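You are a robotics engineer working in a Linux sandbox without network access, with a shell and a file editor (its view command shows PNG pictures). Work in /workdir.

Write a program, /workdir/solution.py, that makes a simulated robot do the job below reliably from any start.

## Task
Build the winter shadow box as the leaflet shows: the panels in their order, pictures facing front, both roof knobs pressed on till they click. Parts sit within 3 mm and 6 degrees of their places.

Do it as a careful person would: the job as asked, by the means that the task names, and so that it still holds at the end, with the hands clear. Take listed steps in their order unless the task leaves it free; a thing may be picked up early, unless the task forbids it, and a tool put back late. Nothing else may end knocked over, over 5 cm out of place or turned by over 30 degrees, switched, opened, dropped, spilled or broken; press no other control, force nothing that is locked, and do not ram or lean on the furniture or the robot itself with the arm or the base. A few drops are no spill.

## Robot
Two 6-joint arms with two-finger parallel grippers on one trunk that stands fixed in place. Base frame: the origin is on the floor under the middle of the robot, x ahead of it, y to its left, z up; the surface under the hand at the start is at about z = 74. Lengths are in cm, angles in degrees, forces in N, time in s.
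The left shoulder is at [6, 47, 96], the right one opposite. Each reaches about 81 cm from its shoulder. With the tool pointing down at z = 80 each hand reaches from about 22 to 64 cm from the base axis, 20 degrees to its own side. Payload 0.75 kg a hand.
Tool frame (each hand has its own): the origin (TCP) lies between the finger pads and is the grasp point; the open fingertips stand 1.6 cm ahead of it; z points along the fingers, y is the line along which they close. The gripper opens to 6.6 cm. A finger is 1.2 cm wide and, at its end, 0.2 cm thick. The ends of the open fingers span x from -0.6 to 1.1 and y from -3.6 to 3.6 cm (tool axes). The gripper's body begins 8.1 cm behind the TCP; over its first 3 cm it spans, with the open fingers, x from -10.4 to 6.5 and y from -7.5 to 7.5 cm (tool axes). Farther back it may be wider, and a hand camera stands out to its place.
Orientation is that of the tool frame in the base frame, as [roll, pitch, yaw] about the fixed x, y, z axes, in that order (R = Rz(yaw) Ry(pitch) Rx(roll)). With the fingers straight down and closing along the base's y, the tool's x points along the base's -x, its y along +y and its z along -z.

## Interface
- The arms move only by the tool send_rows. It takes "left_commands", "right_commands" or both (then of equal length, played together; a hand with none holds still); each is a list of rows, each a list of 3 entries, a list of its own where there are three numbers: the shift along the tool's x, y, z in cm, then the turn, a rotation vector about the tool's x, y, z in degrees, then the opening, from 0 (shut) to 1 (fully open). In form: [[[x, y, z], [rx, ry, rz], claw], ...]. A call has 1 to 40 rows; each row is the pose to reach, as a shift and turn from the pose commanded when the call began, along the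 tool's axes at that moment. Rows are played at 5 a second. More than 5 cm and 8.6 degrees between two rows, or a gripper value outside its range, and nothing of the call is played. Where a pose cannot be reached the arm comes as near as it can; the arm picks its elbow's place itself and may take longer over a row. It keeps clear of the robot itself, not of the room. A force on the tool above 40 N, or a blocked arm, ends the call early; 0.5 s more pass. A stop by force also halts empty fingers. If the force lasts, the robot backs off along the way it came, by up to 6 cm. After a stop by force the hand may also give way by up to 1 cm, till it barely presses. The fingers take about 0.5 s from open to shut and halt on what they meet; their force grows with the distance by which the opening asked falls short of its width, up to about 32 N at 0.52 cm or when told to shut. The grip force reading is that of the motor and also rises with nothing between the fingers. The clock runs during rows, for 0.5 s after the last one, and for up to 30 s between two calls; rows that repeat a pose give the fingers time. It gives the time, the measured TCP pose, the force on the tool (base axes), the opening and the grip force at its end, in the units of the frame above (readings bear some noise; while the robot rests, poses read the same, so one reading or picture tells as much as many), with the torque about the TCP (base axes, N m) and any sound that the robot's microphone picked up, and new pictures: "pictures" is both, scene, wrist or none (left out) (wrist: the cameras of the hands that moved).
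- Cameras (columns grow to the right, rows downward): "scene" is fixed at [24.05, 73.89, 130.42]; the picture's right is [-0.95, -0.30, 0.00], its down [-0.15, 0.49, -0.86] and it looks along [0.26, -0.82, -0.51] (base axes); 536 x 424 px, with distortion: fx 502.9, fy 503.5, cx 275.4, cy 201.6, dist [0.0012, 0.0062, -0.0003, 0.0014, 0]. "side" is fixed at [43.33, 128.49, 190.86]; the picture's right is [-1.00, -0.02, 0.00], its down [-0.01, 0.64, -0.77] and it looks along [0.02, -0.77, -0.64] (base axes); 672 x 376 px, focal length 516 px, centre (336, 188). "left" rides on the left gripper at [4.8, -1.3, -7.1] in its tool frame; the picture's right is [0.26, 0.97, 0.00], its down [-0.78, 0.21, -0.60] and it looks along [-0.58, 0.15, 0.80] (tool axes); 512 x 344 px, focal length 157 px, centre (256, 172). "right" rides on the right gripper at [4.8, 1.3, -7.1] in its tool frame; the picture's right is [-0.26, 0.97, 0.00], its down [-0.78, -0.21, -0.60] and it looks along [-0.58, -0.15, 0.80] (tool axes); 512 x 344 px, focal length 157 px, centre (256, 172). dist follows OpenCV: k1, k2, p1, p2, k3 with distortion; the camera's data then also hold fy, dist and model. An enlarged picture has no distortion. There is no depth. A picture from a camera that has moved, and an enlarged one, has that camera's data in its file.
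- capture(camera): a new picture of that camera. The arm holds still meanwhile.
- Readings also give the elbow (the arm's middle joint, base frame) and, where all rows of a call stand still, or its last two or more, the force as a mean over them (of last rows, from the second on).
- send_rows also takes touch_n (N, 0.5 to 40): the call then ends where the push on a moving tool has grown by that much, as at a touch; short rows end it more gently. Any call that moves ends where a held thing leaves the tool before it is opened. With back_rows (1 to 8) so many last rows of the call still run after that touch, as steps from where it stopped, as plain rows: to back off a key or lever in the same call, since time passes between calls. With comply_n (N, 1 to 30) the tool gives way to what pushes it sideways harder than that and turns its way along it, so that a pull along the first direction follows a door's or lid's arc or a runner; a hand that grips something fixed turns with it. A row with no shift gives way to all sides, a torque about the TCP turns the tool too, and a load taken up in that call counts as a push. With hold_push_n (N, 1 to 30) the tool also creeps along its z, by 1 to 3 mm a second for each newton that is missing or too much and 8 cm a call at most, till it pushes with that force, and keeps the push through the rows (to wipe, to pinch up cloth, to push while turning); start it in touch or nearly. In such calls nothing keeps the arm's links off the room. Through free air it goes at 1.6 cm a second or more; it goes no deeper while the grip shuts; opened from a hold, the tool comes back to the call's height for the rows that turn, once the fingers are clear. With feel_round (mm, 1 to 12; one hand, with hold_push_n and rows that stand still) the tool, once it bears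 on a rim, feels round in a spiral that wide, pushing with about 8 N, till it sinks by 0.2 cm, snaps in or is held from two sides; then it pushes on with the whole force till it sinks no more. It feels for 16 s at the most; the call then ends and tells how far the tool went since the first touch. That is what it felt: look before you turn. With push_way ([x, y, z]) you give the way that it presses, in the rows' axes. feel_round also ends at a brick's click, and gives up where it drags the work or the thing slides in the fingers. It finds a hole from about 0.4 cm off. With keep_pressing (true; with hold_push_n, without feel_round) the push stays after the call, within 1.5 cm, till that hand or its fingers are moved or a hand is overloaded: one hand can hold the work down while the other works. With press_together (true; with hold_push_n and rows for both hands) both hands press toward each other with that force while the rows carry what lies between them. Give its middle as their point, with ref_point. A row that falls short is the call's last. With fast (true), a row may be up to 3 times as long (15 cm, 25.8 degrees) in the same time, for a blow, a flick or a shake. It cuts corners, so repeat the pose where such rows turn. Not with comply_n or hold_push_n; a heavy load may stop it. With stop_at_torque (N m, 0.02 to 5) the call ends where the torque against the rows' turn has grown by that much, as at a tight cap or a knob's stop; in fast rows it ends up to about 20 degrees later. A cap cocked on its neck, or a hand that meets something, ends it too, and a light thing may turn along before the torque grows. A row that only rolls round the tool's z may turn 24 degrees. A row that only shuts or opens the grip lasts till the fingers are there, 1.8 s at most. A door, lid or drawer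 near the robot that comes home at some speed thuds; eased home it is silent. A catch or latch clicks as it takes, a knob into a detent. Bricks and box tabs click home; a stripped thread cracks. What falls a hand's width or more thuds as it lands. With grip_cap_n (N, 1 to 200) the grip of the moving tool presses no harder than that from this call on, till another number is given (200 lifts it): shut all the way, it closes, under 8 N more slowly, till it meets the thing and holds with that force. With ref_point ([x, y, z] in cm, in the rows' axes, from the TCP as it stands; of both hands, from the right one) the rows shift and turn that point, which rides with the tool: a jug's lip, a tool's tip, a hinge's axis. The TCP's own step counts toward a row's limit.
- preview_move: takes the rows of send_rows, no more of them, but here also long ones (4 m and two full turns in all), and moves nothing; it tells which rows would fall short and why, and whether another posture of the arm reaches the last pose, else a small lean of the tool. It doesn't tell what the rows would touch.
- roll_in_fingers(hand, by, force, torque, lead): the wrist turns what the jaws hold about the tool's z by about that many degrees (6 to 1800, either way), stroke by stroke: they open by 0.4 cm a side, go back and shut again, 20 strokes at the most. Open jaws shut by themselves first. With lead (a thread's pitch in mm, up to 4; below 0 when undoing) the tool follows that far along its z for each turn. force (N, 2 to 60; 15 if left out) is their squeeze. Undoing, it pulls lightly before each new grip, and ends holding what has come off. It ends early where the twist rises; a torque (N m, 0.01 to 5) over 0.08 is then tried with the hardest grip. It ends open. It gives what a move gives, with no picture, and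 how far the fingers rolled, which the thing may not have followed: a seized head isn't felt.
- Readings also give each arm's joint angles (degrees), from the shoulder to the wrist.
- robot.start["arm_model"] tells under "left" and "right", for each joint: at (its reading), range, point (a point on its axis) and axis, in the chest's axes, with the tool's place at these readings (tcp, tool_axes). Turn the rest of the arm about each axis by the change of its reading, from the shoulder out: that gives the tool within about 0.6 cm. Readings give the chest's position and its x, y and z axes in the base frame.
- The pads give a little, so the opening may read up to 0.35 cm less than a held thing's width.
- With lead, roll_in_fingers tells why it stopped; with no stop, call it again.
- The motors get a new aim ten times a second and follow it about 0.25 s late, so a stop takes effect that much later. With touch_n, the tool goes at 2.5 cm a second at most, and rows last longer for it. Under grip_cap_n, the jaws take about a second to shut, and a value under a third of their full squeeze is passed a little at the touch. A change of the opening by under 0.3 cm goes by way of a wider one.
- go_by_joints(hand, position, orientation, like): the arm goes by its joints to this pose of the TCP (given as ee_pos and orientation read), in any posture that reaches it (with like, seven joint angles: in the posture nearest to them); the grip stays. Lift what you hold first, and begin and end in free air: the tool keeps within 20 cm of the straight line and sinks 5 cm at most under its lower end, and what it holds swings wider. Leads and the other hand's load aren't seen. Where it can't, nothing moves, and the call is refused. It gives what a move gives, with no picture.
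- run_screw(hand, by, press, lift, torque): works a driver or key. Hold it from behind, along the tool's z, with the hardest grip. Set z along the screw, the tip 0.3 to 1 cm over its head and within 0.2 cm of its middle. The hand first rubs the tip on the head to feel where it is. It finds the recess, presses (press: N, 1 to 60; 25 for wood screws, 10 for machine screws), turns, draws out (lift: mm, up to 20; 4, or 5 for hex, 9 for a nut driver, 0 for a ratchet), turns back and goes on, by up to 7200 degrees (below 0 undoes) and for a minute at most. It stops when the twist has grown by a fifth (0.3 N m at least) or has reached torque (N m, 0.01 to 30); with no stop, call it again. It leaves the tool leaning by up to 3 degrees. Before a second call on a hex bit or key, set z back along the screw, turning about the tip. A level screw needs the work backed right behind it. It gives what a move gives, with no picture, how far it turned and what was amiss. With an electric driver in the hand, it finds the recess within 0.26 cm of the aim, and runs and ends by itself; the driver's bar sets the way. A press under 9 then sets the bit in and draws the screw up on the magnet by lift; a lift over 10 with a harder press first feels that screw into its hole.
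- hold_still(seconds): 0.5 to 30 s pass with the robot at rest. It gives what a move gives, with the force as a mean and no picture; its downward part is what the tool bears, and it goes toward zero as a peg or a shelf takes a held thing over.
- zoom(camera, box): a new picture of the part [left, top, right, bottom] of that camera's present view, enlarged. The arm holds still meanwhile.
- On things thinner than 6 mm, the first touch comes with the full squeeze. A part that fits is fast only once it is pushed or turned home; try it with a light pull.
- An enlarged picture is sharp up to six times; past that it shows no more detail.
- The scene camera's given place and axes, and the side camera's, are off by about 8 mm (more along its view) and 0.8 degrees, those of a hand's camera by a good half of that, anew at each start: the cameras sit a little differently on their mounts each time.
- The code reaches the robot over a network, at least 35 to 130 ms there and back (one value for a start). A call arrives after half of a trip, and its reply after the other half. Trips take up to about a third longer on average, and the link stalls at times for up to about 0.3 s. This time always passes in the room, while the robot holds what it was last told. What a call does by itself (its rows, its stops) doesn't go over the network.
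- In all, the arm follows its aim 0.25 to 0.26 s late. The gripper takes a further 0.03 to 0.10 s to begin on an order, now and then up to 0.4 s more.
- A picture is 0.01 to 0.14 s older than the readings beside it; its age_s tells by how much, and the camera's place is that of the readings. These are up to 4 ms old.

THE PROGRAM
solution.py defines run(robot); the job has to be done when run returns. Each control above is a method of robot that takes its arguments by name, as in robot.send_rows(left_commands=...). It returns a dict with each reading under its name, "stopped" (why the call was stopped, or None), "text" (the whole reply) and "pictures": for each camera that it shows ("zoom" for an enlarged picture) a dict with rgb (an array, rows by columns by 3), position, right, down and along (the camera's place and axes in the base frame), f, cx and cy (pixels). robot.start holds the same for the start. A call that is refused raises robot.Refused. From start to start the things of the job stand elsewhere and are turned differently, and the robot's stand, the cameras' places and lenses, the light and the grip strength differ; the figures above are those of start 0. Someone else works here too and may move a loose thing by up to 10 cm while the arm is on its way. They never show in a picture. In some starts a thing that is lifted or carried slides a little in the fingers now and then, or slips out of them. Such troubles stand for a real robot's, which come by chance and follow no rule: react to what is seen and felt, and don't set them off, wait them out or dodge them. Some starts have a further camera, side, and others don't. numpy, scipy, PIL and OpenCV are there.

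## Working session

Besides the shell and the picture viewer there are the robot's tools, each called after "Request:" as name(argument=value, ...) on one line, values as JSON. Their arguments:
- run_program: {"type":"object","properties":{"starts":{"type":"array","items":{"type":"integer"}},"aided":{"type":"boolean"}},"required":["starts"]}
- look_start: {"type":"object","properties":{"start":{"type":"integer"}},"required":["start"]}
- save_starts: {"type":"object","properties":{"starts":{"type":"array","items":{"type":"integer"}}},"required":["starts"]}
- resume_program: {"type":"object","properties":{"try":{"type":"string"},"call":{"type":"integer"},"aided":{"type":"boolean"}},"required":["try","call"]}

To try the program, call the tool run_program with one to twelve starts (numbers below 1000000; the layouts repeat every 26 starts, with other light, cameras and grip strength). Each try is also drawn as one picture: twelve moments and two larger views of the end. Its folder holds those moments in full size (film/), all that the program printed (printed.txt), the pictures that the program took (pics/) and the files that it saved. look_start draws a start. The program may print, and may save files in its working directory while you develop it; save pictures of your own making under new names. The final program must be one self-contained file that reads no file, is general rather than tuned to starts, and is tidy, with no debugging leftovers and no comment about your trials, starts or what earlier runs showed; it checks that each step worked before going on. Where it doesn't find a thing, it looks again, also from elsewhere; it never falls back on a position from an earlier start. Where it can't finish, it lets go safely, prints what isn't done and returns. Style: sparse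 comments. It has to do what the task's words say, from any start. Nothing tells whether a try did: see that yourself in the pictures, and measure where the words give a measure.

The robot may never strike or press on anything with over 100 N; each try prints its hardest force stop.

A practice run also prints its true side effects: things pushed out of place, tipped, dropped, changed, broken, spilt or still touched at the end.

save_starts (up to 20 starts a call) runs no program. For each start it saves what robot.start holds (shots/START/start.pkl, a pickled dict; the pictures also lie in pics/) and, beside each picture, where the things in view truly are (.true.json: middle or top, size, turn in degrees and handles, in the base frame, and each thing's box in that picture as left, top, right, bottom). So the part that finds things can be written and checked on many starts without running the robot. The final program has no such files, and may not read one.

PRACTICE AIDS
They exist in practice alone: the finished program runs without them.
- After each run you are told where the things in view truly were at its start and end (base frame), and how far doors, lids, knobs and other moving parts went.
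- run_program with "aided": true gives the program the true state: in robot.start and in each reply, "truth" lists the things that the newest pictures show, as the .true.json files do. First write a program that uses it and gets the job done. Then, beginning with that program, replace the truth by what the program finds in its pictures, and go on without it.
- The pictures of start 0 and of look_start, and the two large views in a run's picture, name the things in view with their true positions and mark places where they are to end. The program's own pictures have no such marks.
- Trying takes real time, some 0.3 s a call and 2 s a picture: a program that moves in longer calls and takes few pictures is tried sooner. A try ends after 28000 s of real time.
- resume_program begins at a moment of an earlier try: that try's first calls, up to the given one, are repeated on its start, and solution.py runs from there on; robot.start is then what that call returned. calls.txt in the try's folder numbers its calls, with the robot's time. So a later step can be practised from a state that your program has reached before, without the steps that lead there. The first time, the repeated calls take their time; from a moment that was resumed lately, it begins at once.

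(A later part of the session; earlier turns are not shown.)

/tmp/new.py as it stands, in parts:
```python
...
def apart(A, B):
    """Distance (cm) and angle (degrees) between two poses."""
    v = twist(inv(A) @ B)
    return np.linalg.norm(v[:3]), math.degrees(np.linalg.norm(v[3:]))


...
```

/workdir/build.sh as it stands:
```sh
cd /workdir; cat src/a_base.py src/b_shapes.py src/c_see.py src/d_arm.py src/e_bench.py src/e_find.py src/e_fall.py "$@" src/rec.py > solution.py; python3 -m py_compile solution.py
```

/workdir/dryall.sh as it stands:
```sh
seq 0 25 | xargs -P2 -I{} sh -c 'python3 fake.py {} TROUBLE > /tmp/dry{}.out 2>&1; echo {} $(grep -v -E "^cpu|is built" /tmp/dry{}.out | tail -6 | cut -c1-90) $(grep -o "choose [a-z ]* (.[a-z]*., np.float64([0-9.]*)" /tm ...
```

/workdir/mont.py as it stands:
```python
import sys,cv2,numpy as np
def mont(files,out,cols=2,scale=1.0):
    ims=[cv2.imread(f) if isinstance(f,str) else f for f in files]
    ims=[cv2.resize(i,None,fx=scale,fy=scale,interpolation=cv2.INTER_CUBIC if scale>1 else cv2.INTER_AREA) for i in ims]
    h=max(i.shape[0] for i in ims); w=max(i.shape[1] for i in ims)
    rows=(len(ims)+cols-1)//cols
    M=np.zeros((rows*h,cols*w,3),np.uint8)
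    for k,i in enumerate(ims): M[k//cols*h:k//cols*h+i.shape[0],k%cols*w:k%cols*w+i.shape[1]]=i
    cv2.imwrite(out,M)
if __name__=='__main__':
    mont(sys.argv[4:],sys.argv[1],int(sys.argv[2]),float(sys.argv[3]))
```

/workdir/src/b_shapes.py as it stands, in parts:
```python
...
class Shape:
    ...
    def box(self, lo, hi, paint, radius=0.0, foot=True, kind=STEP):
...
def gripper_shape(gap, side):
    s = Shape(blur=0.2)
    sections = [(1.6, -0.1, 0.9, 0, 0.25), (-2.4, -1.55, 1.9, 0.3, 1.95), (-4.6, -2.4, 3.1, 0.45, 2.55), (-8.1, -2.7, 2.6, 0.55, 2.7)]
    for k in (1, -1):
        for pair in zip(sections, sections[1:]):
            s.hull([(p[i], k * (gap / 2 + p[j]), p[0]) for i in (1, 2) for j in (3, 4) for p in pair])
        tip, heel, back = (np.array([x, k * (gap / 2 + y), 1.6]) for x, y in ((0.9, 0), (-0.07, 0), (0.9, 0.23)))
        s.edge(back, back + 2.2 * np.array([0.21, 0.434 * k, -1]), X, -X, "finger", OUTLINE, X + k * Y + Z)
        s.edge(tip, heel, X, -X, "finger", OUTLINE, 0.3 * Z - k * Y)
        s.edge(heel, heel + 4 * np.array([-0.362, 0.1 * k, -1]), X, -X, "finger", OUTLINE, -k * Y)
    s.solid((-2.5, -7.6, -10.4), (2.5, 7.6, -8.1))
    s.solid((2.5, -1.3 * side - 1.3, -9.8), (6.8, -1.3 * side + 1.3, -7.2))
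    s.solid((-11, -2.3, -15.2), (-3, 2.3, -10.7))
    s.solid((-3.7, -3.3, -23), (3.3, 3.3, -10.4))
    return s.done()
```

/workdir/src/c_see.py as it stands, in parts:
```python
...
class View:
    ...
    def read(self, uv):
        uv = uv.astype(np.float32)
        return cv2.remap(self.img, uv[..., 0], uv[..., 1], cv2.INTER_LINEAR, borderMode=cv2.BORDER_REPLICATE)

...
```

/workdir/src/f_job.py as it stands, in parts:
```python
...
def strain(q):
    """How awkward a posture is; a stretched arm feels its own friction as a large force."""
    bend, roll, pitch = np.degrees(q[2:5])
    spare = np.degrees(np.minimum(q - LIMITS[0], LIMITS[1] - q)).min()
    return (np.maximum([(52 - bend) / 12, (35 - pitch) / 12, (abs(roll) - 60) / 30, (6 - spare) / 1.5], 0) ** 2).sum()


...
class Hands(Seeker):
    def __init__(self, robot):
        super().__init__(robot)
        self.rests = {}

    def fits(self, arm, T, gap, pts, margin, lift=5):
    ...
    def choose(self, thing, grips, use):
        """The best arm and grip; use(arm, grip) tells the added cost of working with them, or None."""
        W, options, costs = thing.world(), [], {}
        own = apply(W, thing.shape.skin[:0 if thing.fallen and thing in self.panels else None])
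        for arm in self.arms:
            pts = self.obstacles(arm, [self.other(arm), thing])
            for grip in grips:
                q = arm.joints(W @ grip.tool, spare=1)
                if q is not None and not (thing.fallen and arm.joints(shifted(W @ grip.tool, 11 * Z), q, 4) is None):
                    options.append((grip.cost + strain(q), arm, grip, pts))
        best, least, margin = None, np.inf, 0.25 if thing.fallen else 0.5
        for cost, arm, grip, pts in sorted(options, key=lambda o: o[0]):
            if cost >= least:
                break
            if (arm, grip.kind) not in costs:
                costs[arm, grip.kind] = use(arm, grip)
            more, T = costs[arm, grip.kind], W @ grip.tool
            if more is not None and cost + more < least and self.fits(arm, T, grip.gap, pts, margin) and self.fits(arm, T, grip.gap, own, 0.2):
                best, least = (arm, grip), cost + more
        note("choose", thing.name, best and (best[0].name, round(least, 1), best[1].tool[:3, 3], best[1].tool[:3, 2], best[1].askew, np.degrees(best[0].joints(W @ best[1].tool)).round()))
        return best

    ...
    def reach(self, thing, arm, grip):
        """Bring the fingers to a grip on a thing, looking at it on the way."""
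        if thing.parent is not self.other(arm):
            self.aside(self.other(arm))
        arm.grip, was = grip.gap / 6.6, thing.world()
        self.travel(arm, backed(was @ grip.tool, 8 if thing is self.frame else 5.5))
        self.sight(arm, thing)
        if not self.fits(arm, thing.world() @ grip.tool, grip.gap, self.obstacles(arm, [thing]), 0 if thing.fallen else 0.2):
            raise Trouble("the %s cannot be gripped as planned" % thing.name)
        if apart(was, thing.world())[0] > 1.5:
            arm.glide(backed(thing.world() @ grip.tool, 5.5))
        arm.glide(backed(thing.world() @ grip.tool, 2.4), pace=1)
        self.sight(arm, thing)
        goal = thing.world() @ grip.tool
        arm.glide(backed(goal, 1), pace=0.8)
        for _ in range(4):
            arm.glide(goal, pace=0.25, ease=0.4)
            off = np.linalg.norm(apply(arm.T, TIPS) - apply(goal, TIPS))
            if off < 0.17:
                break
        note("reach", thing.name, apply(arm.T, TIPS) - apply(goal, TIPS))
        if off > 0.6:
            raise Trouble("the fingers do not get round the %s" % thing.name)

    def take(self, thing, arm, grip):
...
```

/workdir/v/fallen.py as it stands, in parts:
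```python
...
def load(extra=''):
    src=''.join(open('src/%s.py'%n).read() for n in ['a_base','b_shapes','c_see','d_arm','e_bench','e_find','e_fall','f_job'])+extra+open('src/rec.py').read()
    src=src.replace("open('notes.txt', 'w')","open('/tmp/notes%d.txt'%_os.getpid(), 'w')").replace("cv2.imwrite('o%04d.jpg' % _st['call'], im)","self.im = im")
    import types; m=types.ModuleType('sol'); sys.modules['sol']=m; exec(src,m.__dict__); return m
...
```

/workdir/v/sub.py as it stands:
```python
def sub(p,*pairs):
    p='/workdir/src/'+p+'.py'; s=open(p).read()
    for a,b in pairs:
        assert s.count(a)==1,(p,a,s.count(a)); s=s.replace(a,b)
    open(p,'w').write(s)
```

```bash
cd /workdir && for s in 336 338 342; do echo == $s; n=$(grep -n "DROP" runs/030_start$s/notes.txt | head -1 | cut -d: -f1); tail -n +$n runs/030_start$s/notes.txt | grep -E "DROP|TROUBLE|spotted|choose|tumble|\] sink|reach|gap" | cut -c1-175 | head -26; done; for s in 337 339 340 341 344 345 346; do echo == $s; grep -E "DROP|spotted|TROUBLE" runs/030_start$s/notes.txt | cut -c1-150; done
```

```text
== 336
[160 355s] DROP knob 24 25 [27.43 -7.71 90.93]
[160 355s] TROUBLE the knob has slipped from the fingers
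[169 367s]     tumble knob [ 23.74 -11.16  74.43] [ 0.4  -0.92 -0.04] [0.87 0.86 0.81] -0.3 31
[169 367s]     tumble knob [ 23.84 -11.27  74.98] [-0.41  0.9   0.11] [0.72 0.87 0.61] 0.2 25
[169 367s]     tumble knob [ 23.76 -11.18  74.49] [ 0.39 -0.92 -0.06] [0.86 0.86 0.8 ] -0.2 32
[169 367s]     tumble knob [ 23.85 -11.36  74.81] [ 0.   -0.19 -0.98] [0.83 0.88 0.72] 0.0 28
[169 367s]     tumble knob [ 23.85 -11.27  75.07] [0.02 0.15 0.99] [0.86 0.9  0.75] 0.3 29
[169 367s]     tumble knob [ 23.82 -11.3   74.68] [ 0.02 -0.21 -0.98] [0.87 0.89 0.72] -0.1 27
[169 367s] spotted knob [0.02 0.15 0.99] ('|', array([ 23.8, -11.3,  75.1]), 63, 'T', [23.6, -11.3, 74.9], 24.0, 90)
[169 367s] choose knob ('right', np.float64(2.1), array([-0.03, -0.02,  2.39]), array([ 0.24,  0.14, -0.96]), 0, array([ 61., -51., 102.,  10.,  34., -35.]))
[171 380s] TROUBLE the knob cannot be gripped as planned
[172 383s] choose knob ('right', np.float64(3.8), array([-0.43, -1.19,  1.96]), array([ 0.2 ,  0.54, -0.82]), 0, array([ 51., -51., 107.,  46.,  33.,  62.]))
[178 397s] reach knob [ 0.13 -0.05  0.04]
[179 398s] gap 0.0 [-1.75 -9.69 11.97] 16.4
[180 399s] TROUBLE the fingers have missed the knob
[186 408s]     tumble knob [ 24.57 -10.59  74.44] [ 0.43 -0.9  -0.08] [0.85 0.85 0.77] -0.3 28
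[186 408s]     tumble knob [ 24.59 -10.8   75.14] [-0.12  0.03  0.99] [0.82 0.88 0.74] 0.4 27
[186 408s]     tumble knob [ 24.57 -10.6   74.46] [ 0.44 -0.9  -0.08] [0.91 0.86 0.75] -0.2 29
[186 408s]     tumble knob [ 24.61 -10.72  74.63] [ 0.17 -0.1  -0.98] [0.86 0.89 0.75] -0.2 27
[186 408s]     tumble knob [ 24.57 -10.72  75.01] [-0.13  0.06  0.99] [0.83 0.91 0.72] 0.3 26
[186 408s]     tumble knob [ 24.57 -10.73  74.94] [-0.46  0.89  0.06] [0.87 0.87 0.59] 0.2 21
[186 408s] spotted knob [-0.12  0.03  0.99] ('|', array([ 24.6, -10.8,  75.1]), 112, 'T', [24.3, -10.8, 74.9], -147.0, 88)
[186 408s] choose knob ('right', np.float64(3.8), array([-1.19, -0.43,  1.96]), array([ 0.54,  0.2 , -0.82]), 0, array([ 48., -48., 104.,  51.,  39.,  56.]))
[188 418s] TROUBLE the knob cannot be gripped as planned
[189 421s] choose knob ('right', np.float64(4.5), array([-0.56, -0.1 ,  2.44]), array([ 0.56,  0.1 , -0.82]), 0, array([  52.,  -52.,  107.,   46.,   32., -103.]))
[196 437s] reach knob [-0.01  0.01 -0.07]
== 338
[156 327s] DROP knob 19 26 [ 29.34 -11.78  95.51]
[156 327s] TROUBLE the knob has slipped from the fingers
[164 339s]     tumble knob [ 31.25 -12.77  74.95] [-0.   -0.06  1.  ] [0.93 0.92 0.86] 0.2 32
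[164 339s]     tumble knob [ 31.25 -12.73  74.53] [ 0.    0.05 -1.  ] [0.92 0.92 0.84] -0.3 32
[164 339s]     tumble knob [ 31.25 -12.76  74.92] [-0.   -0.06  1.  ] [0.93 0.92 0.84] 0.1 32
[164 339s]     tumble knob [ 31.24 -12.71  74.49] [ 0.    0.04 -1.  ] [0.93 0.92 0.84] -0.3 32
[164 339s]     tumble knob [ 31.24 -12.74  74.89] [-0.   -0.05  1.  ] [0.93 0.93 0.87] 0.1 33
[164 339s]     tumble knob [ 31.22 -12.56  74.24] [ 0.15 -0.83  0.54] [0.61 0.92 0.84] -0.9 28
[164 339s] spotted knob [-0.   -0.05  1.  ] ('|', array([ 31.2, -12.7,  75. ]), -3, 'T', [31.2, -12.9, 75.0], 3.0, 0)
[164 339s] choose knob ('right', np.float64(0.0), array([0.07, 0.41, 2.2 ]), array([ 0.,  0., -1.]), 0, array([ 53., -46.,  92.,   1.,  42., -26.]))
[173 362s] reach knob [0.23 0.36 0.55]
[173 362s] TROUBLE the fingers do not get round the knob
[174 364s] choose knob ('right', np.float64(0.0), array([0.07, 0.41, 2.2 ]), array([ 0.,  0., -1.]), 0, array([ 53., -44.,  90.,  -1.,  46., -25.]))
[183 377s] reach knob [0.28 0.61 0.62]
[183 377s] TROUBLE the fingers do not get round the knob
[184 379s] choose knob ('right', np.float64(0.0), array([0.07, 0.41, 2.2 ]), array([ 0.,  0., -1.]), 0, array([ 53., -44.,  89.,  -1.,  47., -26.]))
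[193 392s] reach knob [0.33 0.35 0.66]
[193 392s] TROUBLE the fingers do not get round the knob
[194 394s] choose knob ('right', np.float64(0.0), array([0.07, 0.41, 2.2 ]), array([ 0.,  0., -1.]), 0, array([ 53., -44.,  89.,  -1.,  47., -27.]))
[203 407s] reach knob [0.23 0.48 0.67]
[203 407s] TROUBLE the fingers do not get round the knob
== 342
[142 311s] DROP knob 22 23 [27.9  -7.28 91.37]
[142 311s] TROUBLE the knob has slipped from the fingers
[151 324s]     tumble knob [ 32.06 -13.1   74.81] [-0.24  0.18  0.95] [0.83 0.88 0.7 ] -0.2 25
[151 324s]     tumble knob [ 32.08 -13.1   74.71] [-0.48  0.88  0.  ] [0.9  0.89 0.86] -0.1 35
[151 324s]     tumble knob [ 32.06 -13.11  74.84] [-0.22  0.15  0.96] [0.86 0.9  0.73] -0.1 27
[151 324s]     tumble knob [ 32.02 -13.13  75.06] [-0.08 -0.12  0.99] [0.82 0.84 0.7 ] 0.2 17
[151 324s]     tumble knob [ 32.08 -13.1   74.71] [-0.47  0.88 -0.01] [0.89 0.88 0.87] -0.1 35
[151 324s]     tumble knob [ 32.13 -13.24  74.85] [ 0.25 -0.69  0.68] [0.73 0.91 0.79] -0.3 27
[151 324s] spotted knob [-0.47  0.88 -0.01] ('|', array([ 32.1, -13.1,  75. ]), -152, 'T', [31.5, -13.1, 74.9], 29.0, 90)
[151 324s] choose knob None
[151 324s] choose knob ('right', np.float64(19.4), array([0.2 , 1.15, 0.4 ]), array([-0.17, -0.97,  0.17]), 0, array([ 48., -47.,  97.,  13.,  37.,  95.]))
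[157 343s] reach knob [-0.07 -0.04 -0.03]
[158 345s] gap 1.69 [-2.2  -3.05  8.06] 21.8
[168 361s] choose knob ('right', np.float64(0.0), array([-0.42,  0.  ,  2.2 ]), array([ 0.,  0., -1.]), 0, array([ 45., -53., 108.,  -2.,  38.,  15.]))
[174 373s] reach knob [-0.07  0.08  0.05]
[175 375s] gap 1.96 [-1.85 -0.65  4.18] 21.7
[181 386s] sink [0.27 0.16 4.91] ('|', array([27.9, -7.1, 92.2]), -119, 'T', [27.4, -7.0, 92.0], 62.0, 93) ('|', array([30.3,  0.4, 80.7]), -89, 'T', [29.8, 0.4, 80.7], -89.0,
[189 392s] sink [-0.08  0.16  0.91] ('|', array([27.9, -6.9, 88.1]), -119, 'T', [27.2, -6.8, 88.4], 61.0, 91) ('|', array([30.3,  0.4, 80.7]), -89, 'T', [29.8, 0.4, 80.7], -89
[201 416s] sink [ 0.17 -0.05  1.23] ('|', array([27.8, -7. , 88.5]), -118, 'T', [27.2, -6.7, 88.3], 60.0, 90) ('|', array([30.3,  0.4, 80.7]), -89, 'T', [29.8, 0.4, 80.7], -89
[213 434s] sink [-0.2   0.12  1.24] ('|', array([27.9, -6.6, 88.5]), -119, 'T', [27.4, -6.3, 88.3], 59.0, 91) ('|', array([30.3,  0.4, 80.7]), -89, 'T', [29.8, 0.4, 80.7], -89
[223 452s] sink [-0.06  0.05  1.17] ('|', array([27.9, -6.7, 88.4]), -119, 'T', [27.3, -6.5, 88.3], 60.0, 91) ('|', array([30.3,  0.4, 80.7]), -89, 'T', [29.8, 0.4, 80.7], -89
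[233 467s] sink [-0.12  0.1   1.19] ('|', array([27.9, -6.7, 88.5]), -120, 'T', [27.3, -6.5, 88.3], 60.0, 92) ('|', array([30.3,  0.4, 80.7]), -89, 'T', [29.8, 0.4, 80.7], -89
[244 486s] sink [-0.08  0.02  1.2 ] ('|', array([27.9, -6.7, 88.5]), -119, 'T', [27.3, -6.5, 88.3], 60.0, 92) ('|', array([30.3,  0.4, 80.7]), -89, 'T', [29.8, 0.4, 80.7], -89
[258 508s] sink [-0.36  0.43  1.24] ('|', array([28.2, -6.4, 88.5]), -118, 'T', [27.6, -6.3, 88.3], 58.0, 87) ('|', array([30.3,  0.4, 80.7]), -89, 'T', [29.8, 0.4, 80.7], -89
[268 521s] sink [-0.23 -0.03  1.25] ('|', array([27.8, -6.6, 88.5]), -119, 'T', [27.1, -6.4, 88.3], 57.0, 88) ('|', array([30.3,  0.4, 80.7]), -89, 'T', [29.8, 0.4, 80.7], -89
[278 537s] sink [0.14 0.16 1.12] ('|', array([28. , -6.9, 88.4]), -120, 'T', [27.3, -6.8, 88.3], 56.0, 88) ('|', array([30.3,  0.4, 80.7]), -89, 'T', [29.8, 0.4, 80.7], -89.0,
== 337
[143 327s] DROP knob 5 26 [ 42.07 -27.3   85.79]
[143 327s] TROUBLE the knob has slipped from the fingers
[151 341s] spotted knob [-0.01  0.02  1.  ] ('|', array([ 43.7, -28.6,  75.6]), -10, 'T', [43.7, -28.8, 75.6], -105.0, 0)
== 339
[159 338s] DROP knob 6 26 [ 40.45 -20.16  86.12]
[159 338s] TROUBLE the knob has slipped from the fingers
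[167 352s] spotted knob [-0.02  0.04  1.  ] ('|', array([ 42. , -21.8,  75.5]), 15, 'T', [42.0, -21.6, 75.6], 165.0, 0)
== 340
[137 291s] DROP knob 20 26 [ 29.8  -12.01  94.23]
[137 291s] TROUBLE the knob has slipped from the fingers
[145 303s] spotted knob [-0.01 -0.02  1.  ] ('|', array([ 31.4, -13.6,  75. ]), 154, 'T', [31.4, -13.8, 75.0], -1.0, 0)
== 341
[134 290s] DROP knob 16 24 [ 34.32 -15.54  90.18]
[134 290s] TROUBLE the knob has slipped from the fingers
[142 303s] spotted knob [-0.01 -0.01  1.  ] ('|', array([ 36.1, -18.2,  74.9]), -159, 'T', [36.0, -18.2, 75.0], 68.0, 0)
== 344
[163 348s] DROP knob 16 25 [ 34.45 -11.75  90.09]
[163 348s] TROUBLE the knob has slipped from the fingers
[171 361s] spotted knob [ 0.   -0.03  1.  ] ('|', array([ 36.3, -13.2,  74.9]), -162, 'T', [36.1, -13.3, 75.0], 31.0, 0)
== 345
[139 289s] DROP knob 5 23 [ 42.86 -19.    82.84]
[139 289s] TROUBLE the knob has slipped from the fingers
[147 303s] spotted knob [-0.02  0.02  1.  ] ('|', array([ 44.8, -21.2,  75.5]), -9, 'T', [44.6, -21.0, 75.6], 87.0, 0)
== 346
[152 363s] DROP knob 21 25 [ 26.71 -10.23  95.04]
[152 363s] TROUBLE the knob has slipped from the fingers
[160 374s] spotted knob [ 0.02 -0.05  1.  ] ('|', array([ 28.8, -11.2,  75. ]), 27, 'T', [29.2, -11.1, 75.0], -11.0, 0)
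[169 399s] TROUBLE the fingers do not get round the knob
```

```bash
cd /workdir && awk -F'[][ ]' '$2>=164 && $2<=174' runs/030_start338/notes.txt | grep -v tumble | cut -c1-190; python3 - <<'EOF'
import pickle,numpy as np
L=pickle.load(open('runs/030_start338/log.pkl','rb'))
for i in range(165,175):
    n,k,d=L[i]
    if n=='send_rows': print(i,np.round(d['right_ee_pos'],2),d['right_force'],d['right_joint angles'],d['stopped'],d['text'][:160].replace('\n',' ') if i==172 else '')
EOF
ls runs/030_start338/film; python3 mont.py /tmp/m.png 2 1.0 runs/030_start338/o0166.jpg runs/030_start338/o0168.jpg
```

```text
[164 339s] spotted knob [-0.   -0.05  1.  ] ('|', array([ 31.2, -12.7,  75. ]), -3, 'T', [31.2, -12.9, 75.0], 3.0, 0)
[164 339s] choose knob ('right', np.float64(0.0), array([0.07, 0.41, 2.2 ]), array([ 0.,  0., -1.]), 0, array([ 53., -46.,  92.,   1.,  42., -26.]))
[166 351s]   look right camera {'frame': 0.75, 'knob': 0.71} 
[168 354s]   look right camera {'frame': 0.87, 'knob': 0.74} 
[173 362s] reach knob [0.23 0.36 0.55]
[173 362s] TROUBLE the fingers do not get round the knob
[174 364s] choose knob ('right', np.float64(0.0), array([0.07, 0.41, 2.2 ]), array([ 0.,  0., -1.]), 0, array([ 53., -44.,  90.,  -1.,  46., -25.]))
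165 [ 31.4  -13.11  81.54] [3.2, 3.1, 3.8] [53.2, 26.1, 0.0, 102.8, 0.0, 49.9, -24.7] None 
167 [ 31.72 -12.99  78.32] [-7.3, -10.8, 3.5] [53.3, 31.4, 0.0, 101.0, -1.1, 48.4, -23.6] None 
169 [ 31.53 -12.91  76.93] [-5.6, -6.9, 5.0] [53.5, 33.3, 0.0, 100.9, -0.9, 46.9, -24.7] None 
170 [ 31.72 -12.72  76.49] [-5.8, -7.9, 10.7] [53.4, 33.9, 0.0, 100.8, -0.9, 45.6, -25.1] None 
171 [ 31.81 -12.71  76.46] [-3.9, -3.8, 13.1] [53.4, 33.9, 0.0, 100.8, -1.0, 45.5, -25.1] None 
172 [ 31.79 -12.69  76.45] [-4.8, -6.2, 15.4] [53.4, 34.0, 0.0, 100.8, -0.9, 45.4, -25.1] None time: 360.4 left_ee_pos: [27.41, 32.93, 102.89] left_orientation: [178.7, 13.0, 177.6] left_force: [1.4, -1.3, 0.4] left_torque: [0.02, 0.02, -0.04] left_finger
173 [ 31.77 -12.67  76.44] [-7.3, -9.2, 19.2] [53.4, 34.0, 0.0, 100.8, -0.8, 45.4, -25.0] None 
174 [ 31.44 -13.33  81.04] [-2.0, -1.5, -8.1] [53.2, 28.4, 0.0, 99.8, -0.8, 54.3, -24.3] None 
00_0s.png
01_20s.png
02_66s.png
03_95s.png
04_118s.png
05_150s.png
06_177s.png
07_209s.png
08_248s.png
09_312s.png
10_370s.png
11_413s.png
```

View /workdir/runs/030_start338/film.png

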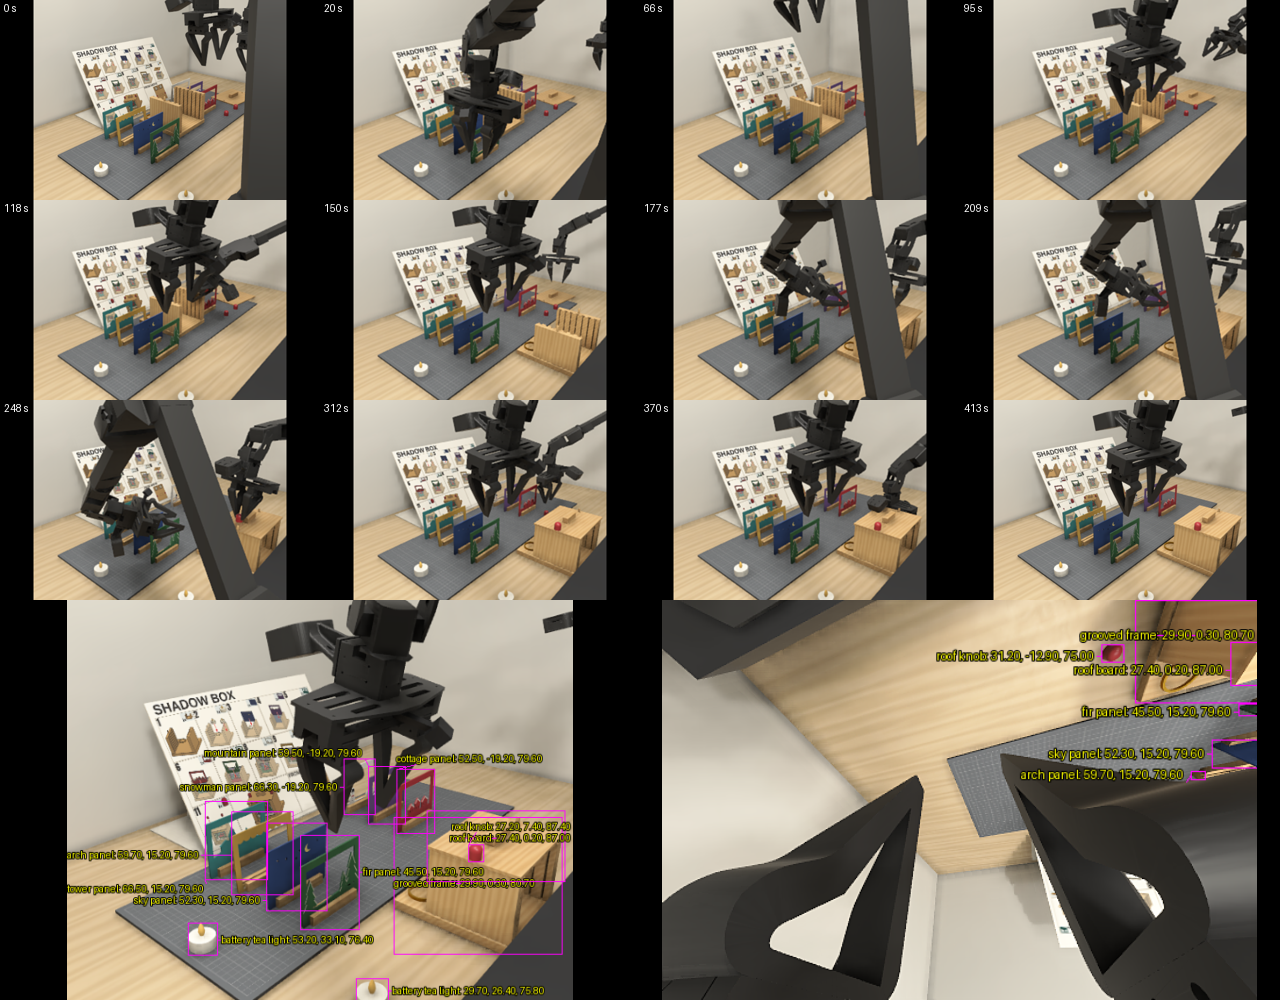

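```bash
cd /workdir && cat > /tmp/e.py <<'EOF'
exec(open('/workdir/v/sub.py').read())
sub('b_shapes',('(-3, 2.3, -10.7))','(-3, 2.3, -9.5))'))
sub('f_job',
('''        self.rests = {}
''','''        self.rests, self.blocked = {}, []
'''),
('''                    options.append((grip.cost + strain(q), arm, grip, pts))
''','''                    tried = sum((np.less(apart(W @ grip.tool, T), (3, 40))).all() for T in self.blocked)
                    options.append((grip.cost + strain(q) + 5 * tried, arm, grip, pts))
'''),
('''        if off > 0.6:
''','''        if off > 0.6:
            self.blocked.append(goal)
'''))
EOF
python3 /tmp/e.py; sed -i 's/sum((np.less(apart(W @ grip.tool, T), (3, 40))).all() for/sum(np.less(apart(W @ grip.tool, T), (3, 40)).all() for/' src/f_job.py; for i in $(seq 0 25); do grep -E "choose|hand over" /tmp/dry$i/notes.txt >/dev/null; done
# reference plans with the old bracket
cp src/b_shapes.py /tmp/b_new.py; sed -i 's/(-3, 2.3, -9.5))/(-3, 2.3, -10.7))/' src/b_shapes.py; sh build.sh src/f_job.py; sh dryall.sh; echo; mkdir -p /tmp/ref; for i in $(seq 0 25); do grep -E "choose|hand over|watch|down " /tmp/dry$i/notes.txt | sed 's/^\[[^]]*\]//' > /tmp/ref/$i; done
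cp /tmp/b_new.py src/b_shapes.py; sh build.sh src/f_job.py; sh dryall.sh; echo; for i in $(seq 0 25); do grep -E "choose|hand over|watch|down " /tmp/dry$i/notes.txt | sed 's/^\[[^]]*\]//' | diff - /tmp/ref/$i | grep -E "^[<>] +(choose|hand|watch)" | sed "s/^/$i /; s/array//g; s/np.float64//; s/  */ /g" | cut -c1-120; done | head -50
```

```text
0 7.1;1 7.1;2 7.1;3 7.3;4 7.1;5 15.8;6 7.9;7 7.1;8 7.1;9 7.1;10 7.6;11 8.0;12 11.4;13 7.1;14 9.3;15 13.8;16 13.2;17 7.0;18 7.1;19 7.1;20 7.1;21 7.1;22 7.1;23 11.2;24 7.8;25 8.3;
0 7.1;1 7.1;2 7.1;3 7.3;4 7.1;5 15.8;6 7.9;7 7.1;8 7.1;9 7.1;10 7.6;11 8.0;12 14.3;13 7.1;14 9.3;15 13.8;16 13.2;17 7.0;18 7.1;19 7.1;20 7.1;21 7.1;22 7.1;23 11.2;24 7.8;25 8.3;
12 < choose tea light ('left', (14.3), ([-0.83, 0.15, 2.31]), ([ 0.27, -0.05, -0.96]), 0, ([-20., -12., 25., 3., 62., 16
12 < watch 35 50 34
12 > choose tea light ('left', (11.4), ([-0.83, 0.15, 2.31]), ([ 0.27, -0.05, -0.96]), 0, ([-20., -12., 25., 3., 62., 16
12 > watch 35 50 29
12 < watch 25 35 34
12 > watch 35 35 34
14 < choose tea light ('left', (3.1), ([-0.64, 0. , 2.35]), ([ 0.14, -0. , -0.99]), 0, ([-17., -40., 81., 4., 42., 160.]
14 > choose tea light ('left', (2.6), ([-0.79, -0.29, 2.31]), ([ 0.26, 0.09, -0.96]), 0, ([-21., -42., 86., 18., 35., 12
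14 < watch 35 50 29
14 > watch 25 35 34
17 < watch 25 35 34
17 > watch 35 35 34
22 < choose tea light ('left', (2.4), ([ 0.84, -0. , 2.31]), ([-0.28, 0. , -0.96]), 0, ([-22., -37., 74., -7., 68., -19.
22 > choose tea light ('left', (2.4), ([-0.15, -0.83, 2.31]), ([ 0.05, 0.27, -0.96]), 0, ([-34., -42., 85., 18., 55., 55
25 < choose tea light ('left', (4.1), ([-0.29, 0.79, 2.31]), ([ 0.09, -0.26, -0.96]), 0, ([ -24., -27., 54., -15., 52., 
25 > choose tea light ('left', (3.0), ([-0.29, 0.79, 2.31]), ([ 0.09, -0.26, -0.96]), 0, ([ -24., -27., 54., -15., 52., 
25 < watch 25 35 34
25 > watch 35 35 34
```

```bash
cd /workdir && grep -n '"S"\|"fit"\|S=\|fit=\|edge=\|"edge"\|\.reply\|RAIL' src/[a-f]_*.py src/rec.py | cut -c1-220; cat src/head.txt
```

```text
src/b_shapes.py:164:            s.box((x - RAIL[0], y + d * RAIL[1], 0), (x + RAIL[0], y + d * RAIL[2], RAIL[3]), "wood", 0.1, foot=False)
src/b_shapes.py:172:RAIL = (5, 0.22, 1.02, 1.6)
src/c_see.py:50:    found = {"pts": pts, "uv": uv, "normal": normal, "paint": e[k, 15].astype(int), "kind": kind, "edge": k}
src/c_see.py:316:        return {"z": z, "H": H, "root": root, "count": count, "share": found / np.maximum(best, 1), "S": S, "fit": fit,
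src/d_arm.py:103:        self.reply, self.gap = reply, reply[self.name + "_finger_gap"]
src/f_job.py:173:        note("gap", arm.gap, arm.force, arm.reply[arm.name + "_gripper_force"])
"""Builds the winter shadow box.

Edge models of the kit and of the fingers are fitted to the hand cameras' pictures; one joint estimate holds
the things' poses together with the arms' and cameras' errors. The frame is brought to where both arms reach it,
and each part is put in by one hand while the other hand's camera watches.
"""
```

```bash
cd /workdir && sed -n 116,176p src/b_shapes.py; sed -n 25,60p src/c_see.py; sed -n 280,347p src/c_see.py
```

```text
    return [(r, z0)] + list(zip(r - rim + rim * np.cos(t), z1 - rim + rim * np.sin(t)))


# The frame's y runs from its front to its back; every thing's z starts at its underside.
FLOOR, WALL_TOP, RING_TOP, PEG_TOP, MAT_TOP = 1.8, 11.9, 2.28, 13.52, 0.6
GROOVES = -2.6 + 1.8 * np.arange(3, -4, -1)
RINGS, PEGS = [(-4, 6.5), (4, 6.5)], [(-7.1, -2.6), (7.1, -2.6)]
SLOTS = [(-17.2, y) for y in (-10, -3, 4, 11)] + [(17.2, y) for y in (-3, 4, 11)]
ROOF_THICK, HANDLE_TOP, KNOB_TOP, PANEL_TOP = 0.45, 2.29, 1.95, 10.0


def frame_shape():
    s, top, slit, flare = Shape(), WALL_TOP, 0.165, 0.465
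    s.box((-8, -9.2, 0.18), (8, 9.2, FLOOR), "wood", 0.19)
    for k in (1, -1):
        rib, wall, n = 5.9 * k, 6.5 * k, -k * X
        s.box((wall, -9, FLOOR), (7.7 * k, 3.8, top), "wood", foot=False)
        s.edges = [e for e in s.edges if not np.allclose((e[0], e[3]), wall)]
        s.solid((rib, -8.9, FLOOR), (wall, 3.7, top - 0.5))
        for y in GROOVES:
            for d in (1, -1):
                slope = unit(Z - d * Y)
                s.edge((rib, y + d * slit, FLOOR), (rib, y + d * slit, top - 0.5), n, n, "wood", GAP, -d * Y)
                s.edge((rib, y + d * flare, top), (wall, y + d * flare, top), Z, slope, "wood")
                s.edge((rib, y + d * slit, top - 0.5), (rib, y + d * flare, top), n, slope, "wood")
            s.edge((wall, y - flare, top), (wall, y + flare, top), Z, n, "wood")
        for y0, y1 in zip(GROOVES[1:], GROOVES):
            s.edge((rib, y0 + flare, top), (rib, y1 - flare, top), Z, n, "wood")
        for x, facing in ((rib, n), (7.7 * k, -n)):
            s.edge((x, -9, FLOOR), (x, 3.8, FLOOR), facing, facing, "wood", STEP, -Z)
        for y, facing in ((-9, -Y), (3.8, Y)):
            s.edge((rib, y, FLOOR), (rib, y, top - 0.5), n, facing, "wood")
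    for x, y in PEGS:
        s.lathe(x, y, [(0.3, top), (0.3, PEG_TOP - 0.2), (0.17, PEG_TOP)], "wood", 16)
        s.circle(x, y, PEG_TOP, 0.17, "wood", STEP, n=8)
        s.solid((x - 0.2, y - 0.2, top), (x + 0.2, y + 0.2, PEG_TOP - 0.1))
    for x, y in RINGS:
        s.circle(x, y, RING_TOP, 2.26, "brass", STEP)
        s.circle(x, y, RING_TOP, 1.91, "brass", STEP, True)
    return s.done()


def board_shape():
    s = Shape()
    s.box((-38.5, -15, -MAT_TOP), (38.5, 15, 0), "mat", kind=OUTLINE)
    s.solids, s.corners = [], []
    for x, y in SLOTS:
        for d in (1, -1):
            s.box((x - RAIL[0], y + d * RAIL[1], 0), (x + RAIL[0], y + d * RAIL[2], RAIL[3]), "wood", 0.1, foot=False)
    for x in np.arange(-37.5, 38):
        s.edge((x, -14, 0), (x, 14, 0), Z, Z, "mat", LINE, X)
    for y in range(-14, 15):
        s.edge((-37.5, y, 0), (37.5, y, 0), Z, Z, "mat", LINE, Y)
    return s.done()


RAIL = (5, 0.22, 1.02, 1.6)


def panel_shape(paint):
    s = Shape(convex=True)
    e = shape.edges
    to_eye = inv(T)[:3, 3] - (e[:, 0:3] + e[:, 3:6]) / 2
    d1, d2 = (to_eye * e[:, 6:9]).sum(1), (to_eye * e[:, 9:12]).sum(1)
    rim = (d1 > 0) != (d2 > 0)
    keep = np.flatnonzero(np.where(e[:, 16] == OUTLINE, rim, (d1 > 0) | (d2 > 0)))
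    a, b = apply(T, e[keep, 0:3]), apply(T, e[keep, 3:6])
    pieces = np.ceil(np.linalg.norm(b - a, axis=1) / 1.5).astype(int)
    i = np.repeat(np.arange(len(a)), pieces)
    d = (b - a)[i] / pieces[i, None]
    a = a[i] + d * (np.arange(len(i)) - (np.cumsum(pieces) - pieces)[i])[:, None]
    ok = (a[:, 2] > 2) & (a[:, 2] + d[:, 2] > 2)
    a, d, k = a[ok], d[ok], keep[i][ok]
    ua, ub = view.project(a), view.project(a + d)
    ok = view.inside((ua + ub) / 2, margin + 60)
    a, d, k, run = a[ok], d[ok], k[ok], (ub - ua)[ok]
    length = np.linalg.norm(run, axis=1) + 1e-9
    ends = np.cumsum(length * np.where(e[k, 16] == LINE, 0.3, 1))
    s = np.arange(spacing / 2, ends[-1] if len(ends) else 0, spacing)
    i = np.searchsorted(ends, s)
    pts = a[i] + d[i] * (1 - (ends[i] - s) / np.diff(ends, prepend=0)[i])[:, None]
    uv, k = view.project(pts), k[i]
    normal = run[i][:, ::-1] * (1, -1) / length[i, None]
    outward = view.project(pts + 0.01 * e[k, 12:15] @ T[:3, :3].T) - uv
    normal *= np.where((outward * normal).sum(1) < 0, -1, 1)[:, None]
    kind = np.where(rim[k] & (e[k, 16] == STEP), OUTLINE, e[k, 16]).astype(int)
    found = {"pts": pts, "uv": uv, "normal": normal, "paint": e[k, 15].astype(int), "kind": kind, "edge": k}
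    return chosen(found, view.inside(uv, margin))


def chosen(samples, ok):
    return {k: v[ok] for k, v in samples.items()}


def thinned(samples, most):
    count = len(samples["uv"])
    return chosen(samples, np.unique(np.linspace(0, count - 1, min(most, count)).round().astype(int)))
        z = self.rng.normal(size=(4000 if size[0] > 5 else 1000, k)) * 1.25
        z[0] = 0
        for level in [top] + list(range(top, -1, -1)) + [0]:
            z = z.astype(np.float32)
            score = view.rough_score(uv + (z @ J).reshape(len(z), -1, 2), S["normal"], S["paint"], level)
            score = score.mean(1) - 0.0008 * (z * z).sum(1)
            order, best = np.argsort(-score)[:400], []
            while len(order) and len(best) < 16:
                best.append(z[order[0]])
                order = order[np.linalg.norm((z[order] - best[-1]) * size, axis=1) > 2 * 2 ** level + 1]
            best = np.array(best)
            jitter = self.rng.normal(size=(len(best), 120, k)) * np.minimum(1.3 * 2 ** level / size, 0.8)
            jitter *= np.linspace(0, 1.3, 120)[:, None]
            z = (best[:, None] + jitter).reshape(-1, k)
        return [zero] + list(best[:5] @ axes)

    def refine(self, view, things, root, z, rounds):
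        for sigma, lines in rounds:
            S = self.samples(view, things, root @ z, lines=lines)
            if len(S["uv"]) < 8:
                return None
            J = np.einsum("na,nak->nk", S["normal"], self.flow(view, things, root @ z, S, root))
            offset, strength, contrast = view.peaks(S, int(2 * sigma + 2.5))
            noise = 0.5 ** 2 + (0.02 * view.f / S["pts"][:, 2]) ** 2
            start, rows = z, np.arange(len(J))
            for _ in range(3):
                miss = offset - (J @ (z - start))[:, None]
                fit = strength * np.exp(-0.5 * (miss / sigma) ** 2)
                pick = fit.argmax(1)
                fit, miss = fit[rows, pick], miss[rows, pick]
                total = np.bincount(S["thing"], fit, len(things))
                w = fit / noise * np.minimum(0.4, 80 / (total + 1))[S["thing"]]
                H = np.eye(len(z)) + J.T @ (J * w[:, None])
                z = z + np.linalg.solve(H, J.T @ (w * miss) - z)
        solid = S["kind"] != LINE
        count, found, best = (np.bincount(S["thing"], w * solid, len(things)) for w in (1.0, fit, 0.25 + 0.75 * contrast))
        return {"z": z, "H": H, "root": root, "count": count, "share": found / np.maximum(best, 1), "S": S, "fit": fit,
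                "merit": (fit - 0.3)[solid].sum() + (fit - 0.15)[~solid].sum() - z @ z}

    def fit(self, view, things):
        """The state that best lays the things' edges on those of a picture."""
        value, vector = np.linalg.eigh(self.P)
        root = vector[:, value > 1e-11] * np.sqrt(value[value > 1e-11])
        moving = np.concatenate([self.motion(n, view.camera) @ root for n in things])
        _, size, axes = np.linalg.svd(moving, full_matrices=False)
        root = root @ axes[size > 1e-7].T
        rounds = ((3.5, False), (2, False), (1.5, True), (1.2, True))
        fits = [f for f in (self.refine(view, things, root, z, rounds) for z in self.guesses(view, things, root)) if f]
        best = max(fits, key=lambda f: f["merit"], default=None)
        return best and self.refine(view, things, root, best["z"], ((1.5, True), (1.2, True)))

    def match(self, view, things):
        """Take in what a picture shows of the things; tells which were seen and which are not where believed."""
        missed = []
        while things:
            best = self.fit(view, things)
            if not best:
                break
            shown = best["count"] >= 10
            wrong = shown & (best["share"] < [n.need for n in things])
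            if wrong.any():
                worst = np.where(wrong, best["share"], 1).argmin()
                missed.append(things[worst])
                things = things[:worst] + things[worst + 1:]
                continue
            self.accept(best)
            return {n: share for n, share, ok in zip(things, best["share"], shown) if ok}, missed
        return {}, missed
```

```bash
cd /workdir && cat > /tmp/e.py <<'EOF'
exec(open('/workdir/v/sub.py').read())
sub('b_shapes',('''

RAIL = (5, 0.22, 1.02, 1.6)
''',''),
('''            s.box((x - RAIL[0], y + d * RAIL[1], 0), (x + RAIL[0], y + d * RAIL[2], RAIL[3]), "wood", 0.1, foot=False)''',
 '''            s.box((x - 5, y + d * 0.22, 0), (x + 5, y + d * 1.02, 1.6), "wood", 0.1, foot=False)'''))
sub('c_see',(', "edge": k}','}'),(' "S": S, "fit": fit,',''))
sub('d_arm',('self.reply, self.gap = reply, reply[','self.gap = reply['))
sub('f_job',(', arm.reply[arm.name + "_gripper_force"])',')'))
EOF
python3 /tmp/e.py
cat > build.sh <<'EOF'
cd /workdir; cat src/a_base.py src/b_shapes.py src/c_see.py src/d_arm.py src/e_bench.py src/e_find.py src/e_fall.py "$@" src/rec.py | sed 's/return {"z": z, /return {"S": S, "fit": fit, "z": z, /' > solution.py; python3 -m py_compile solution.py
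EOF
sh build.sh src/f_job.py; sh dryall.sh; echo; python3 final.py; python3 -m pyflakes solution.py 2>&1 | head; grep -n "#" solution.py | grep -v "# ---" | cut -c1-190; grep -n "open(\|print(\|import " solution.py
```

```text
0 7.1;1 7.1;2 7.1;3 7.3;4 7.1;5 15.8;6 7.9;7 7.1;8 7.1;9 7.1;10 7.6;11 8.0;12 14.3;13 7.1;14 9.3;15 13.8;16 13.2;17 7.0;18 7.1;19 7.1;20 7.1;21 7.1;22 7.1;23 11.2;24 7.8;25 8.3;
2082 lines 160
python3.13: No module named pyflakes
85:# ln(red / green), ln(blue / green), the tolerance of each, and the range of brightness
197:# The frame's y runs from its front to its back; every thing's z starts at its underside.
650:GIVE = 1 / np.repeat([10500, 2500], 3)  # of each joint, in radians per N cm
875:STAND = np.array([(17, y, z) for y in np.arange(-60, 60, 1.5) for z in (78, 81, 84)])  # the front of the robot's own stand
909:        self.frame.need = 0.55  # its grooves also fit fairly well when shifted by a few
1066:# Camera places, and the points of the table seen from there, for the left arm; the right arm's are mirrored.
1126:                # The fitted place by the unchanged camera, lest the arm be blamed for a rough guess.
1131:            # The walls look alike from both ends; the picture must tell on which the rings lie.
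1345:                # Things mostly land upright, and a round one does not stay half tipped.
1587:            # Held askew it binds in its slot, and a stretched arm that is held back would drag the board.
1754:            miss, wide = self.miss(arm.held, place, keys), 0.125 * math.sqrt(max(0, attempt - 5))  # if it keeps missing, try round about
1836:        # At full stretch the frame is too heavy to lift, so it slides until it is near enough.
1872:        # From a flat grip the hand's camera sees too little, so a far thing is first brought near.
1904:            light.buried = 0.5  # its foot is easily taken for the ring's rim
1993:            self.sink(arm, place, PEG_TOP - point[2], np.zeros((1, 3)), 0.04, scene, 2)  # pressed harder beside the peg, it would tip
1998:            # A click between two moves is not heard; then a firm press and the knob's height must tell.
7:import contextlib
8:import functools
9:import itertools
10:import math
12:import cv2
13:import numpy as np
14:from scipy import ndimage, optimize, spatial
15:from scipy.spatial.transform import Rotation
2077:        print("The shadow box is built.")
2079:        print("Stopped: %s. Not done: %s." % (trouble, ", ".join(dict.fromkeys(step[0] for step in steps))))
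```

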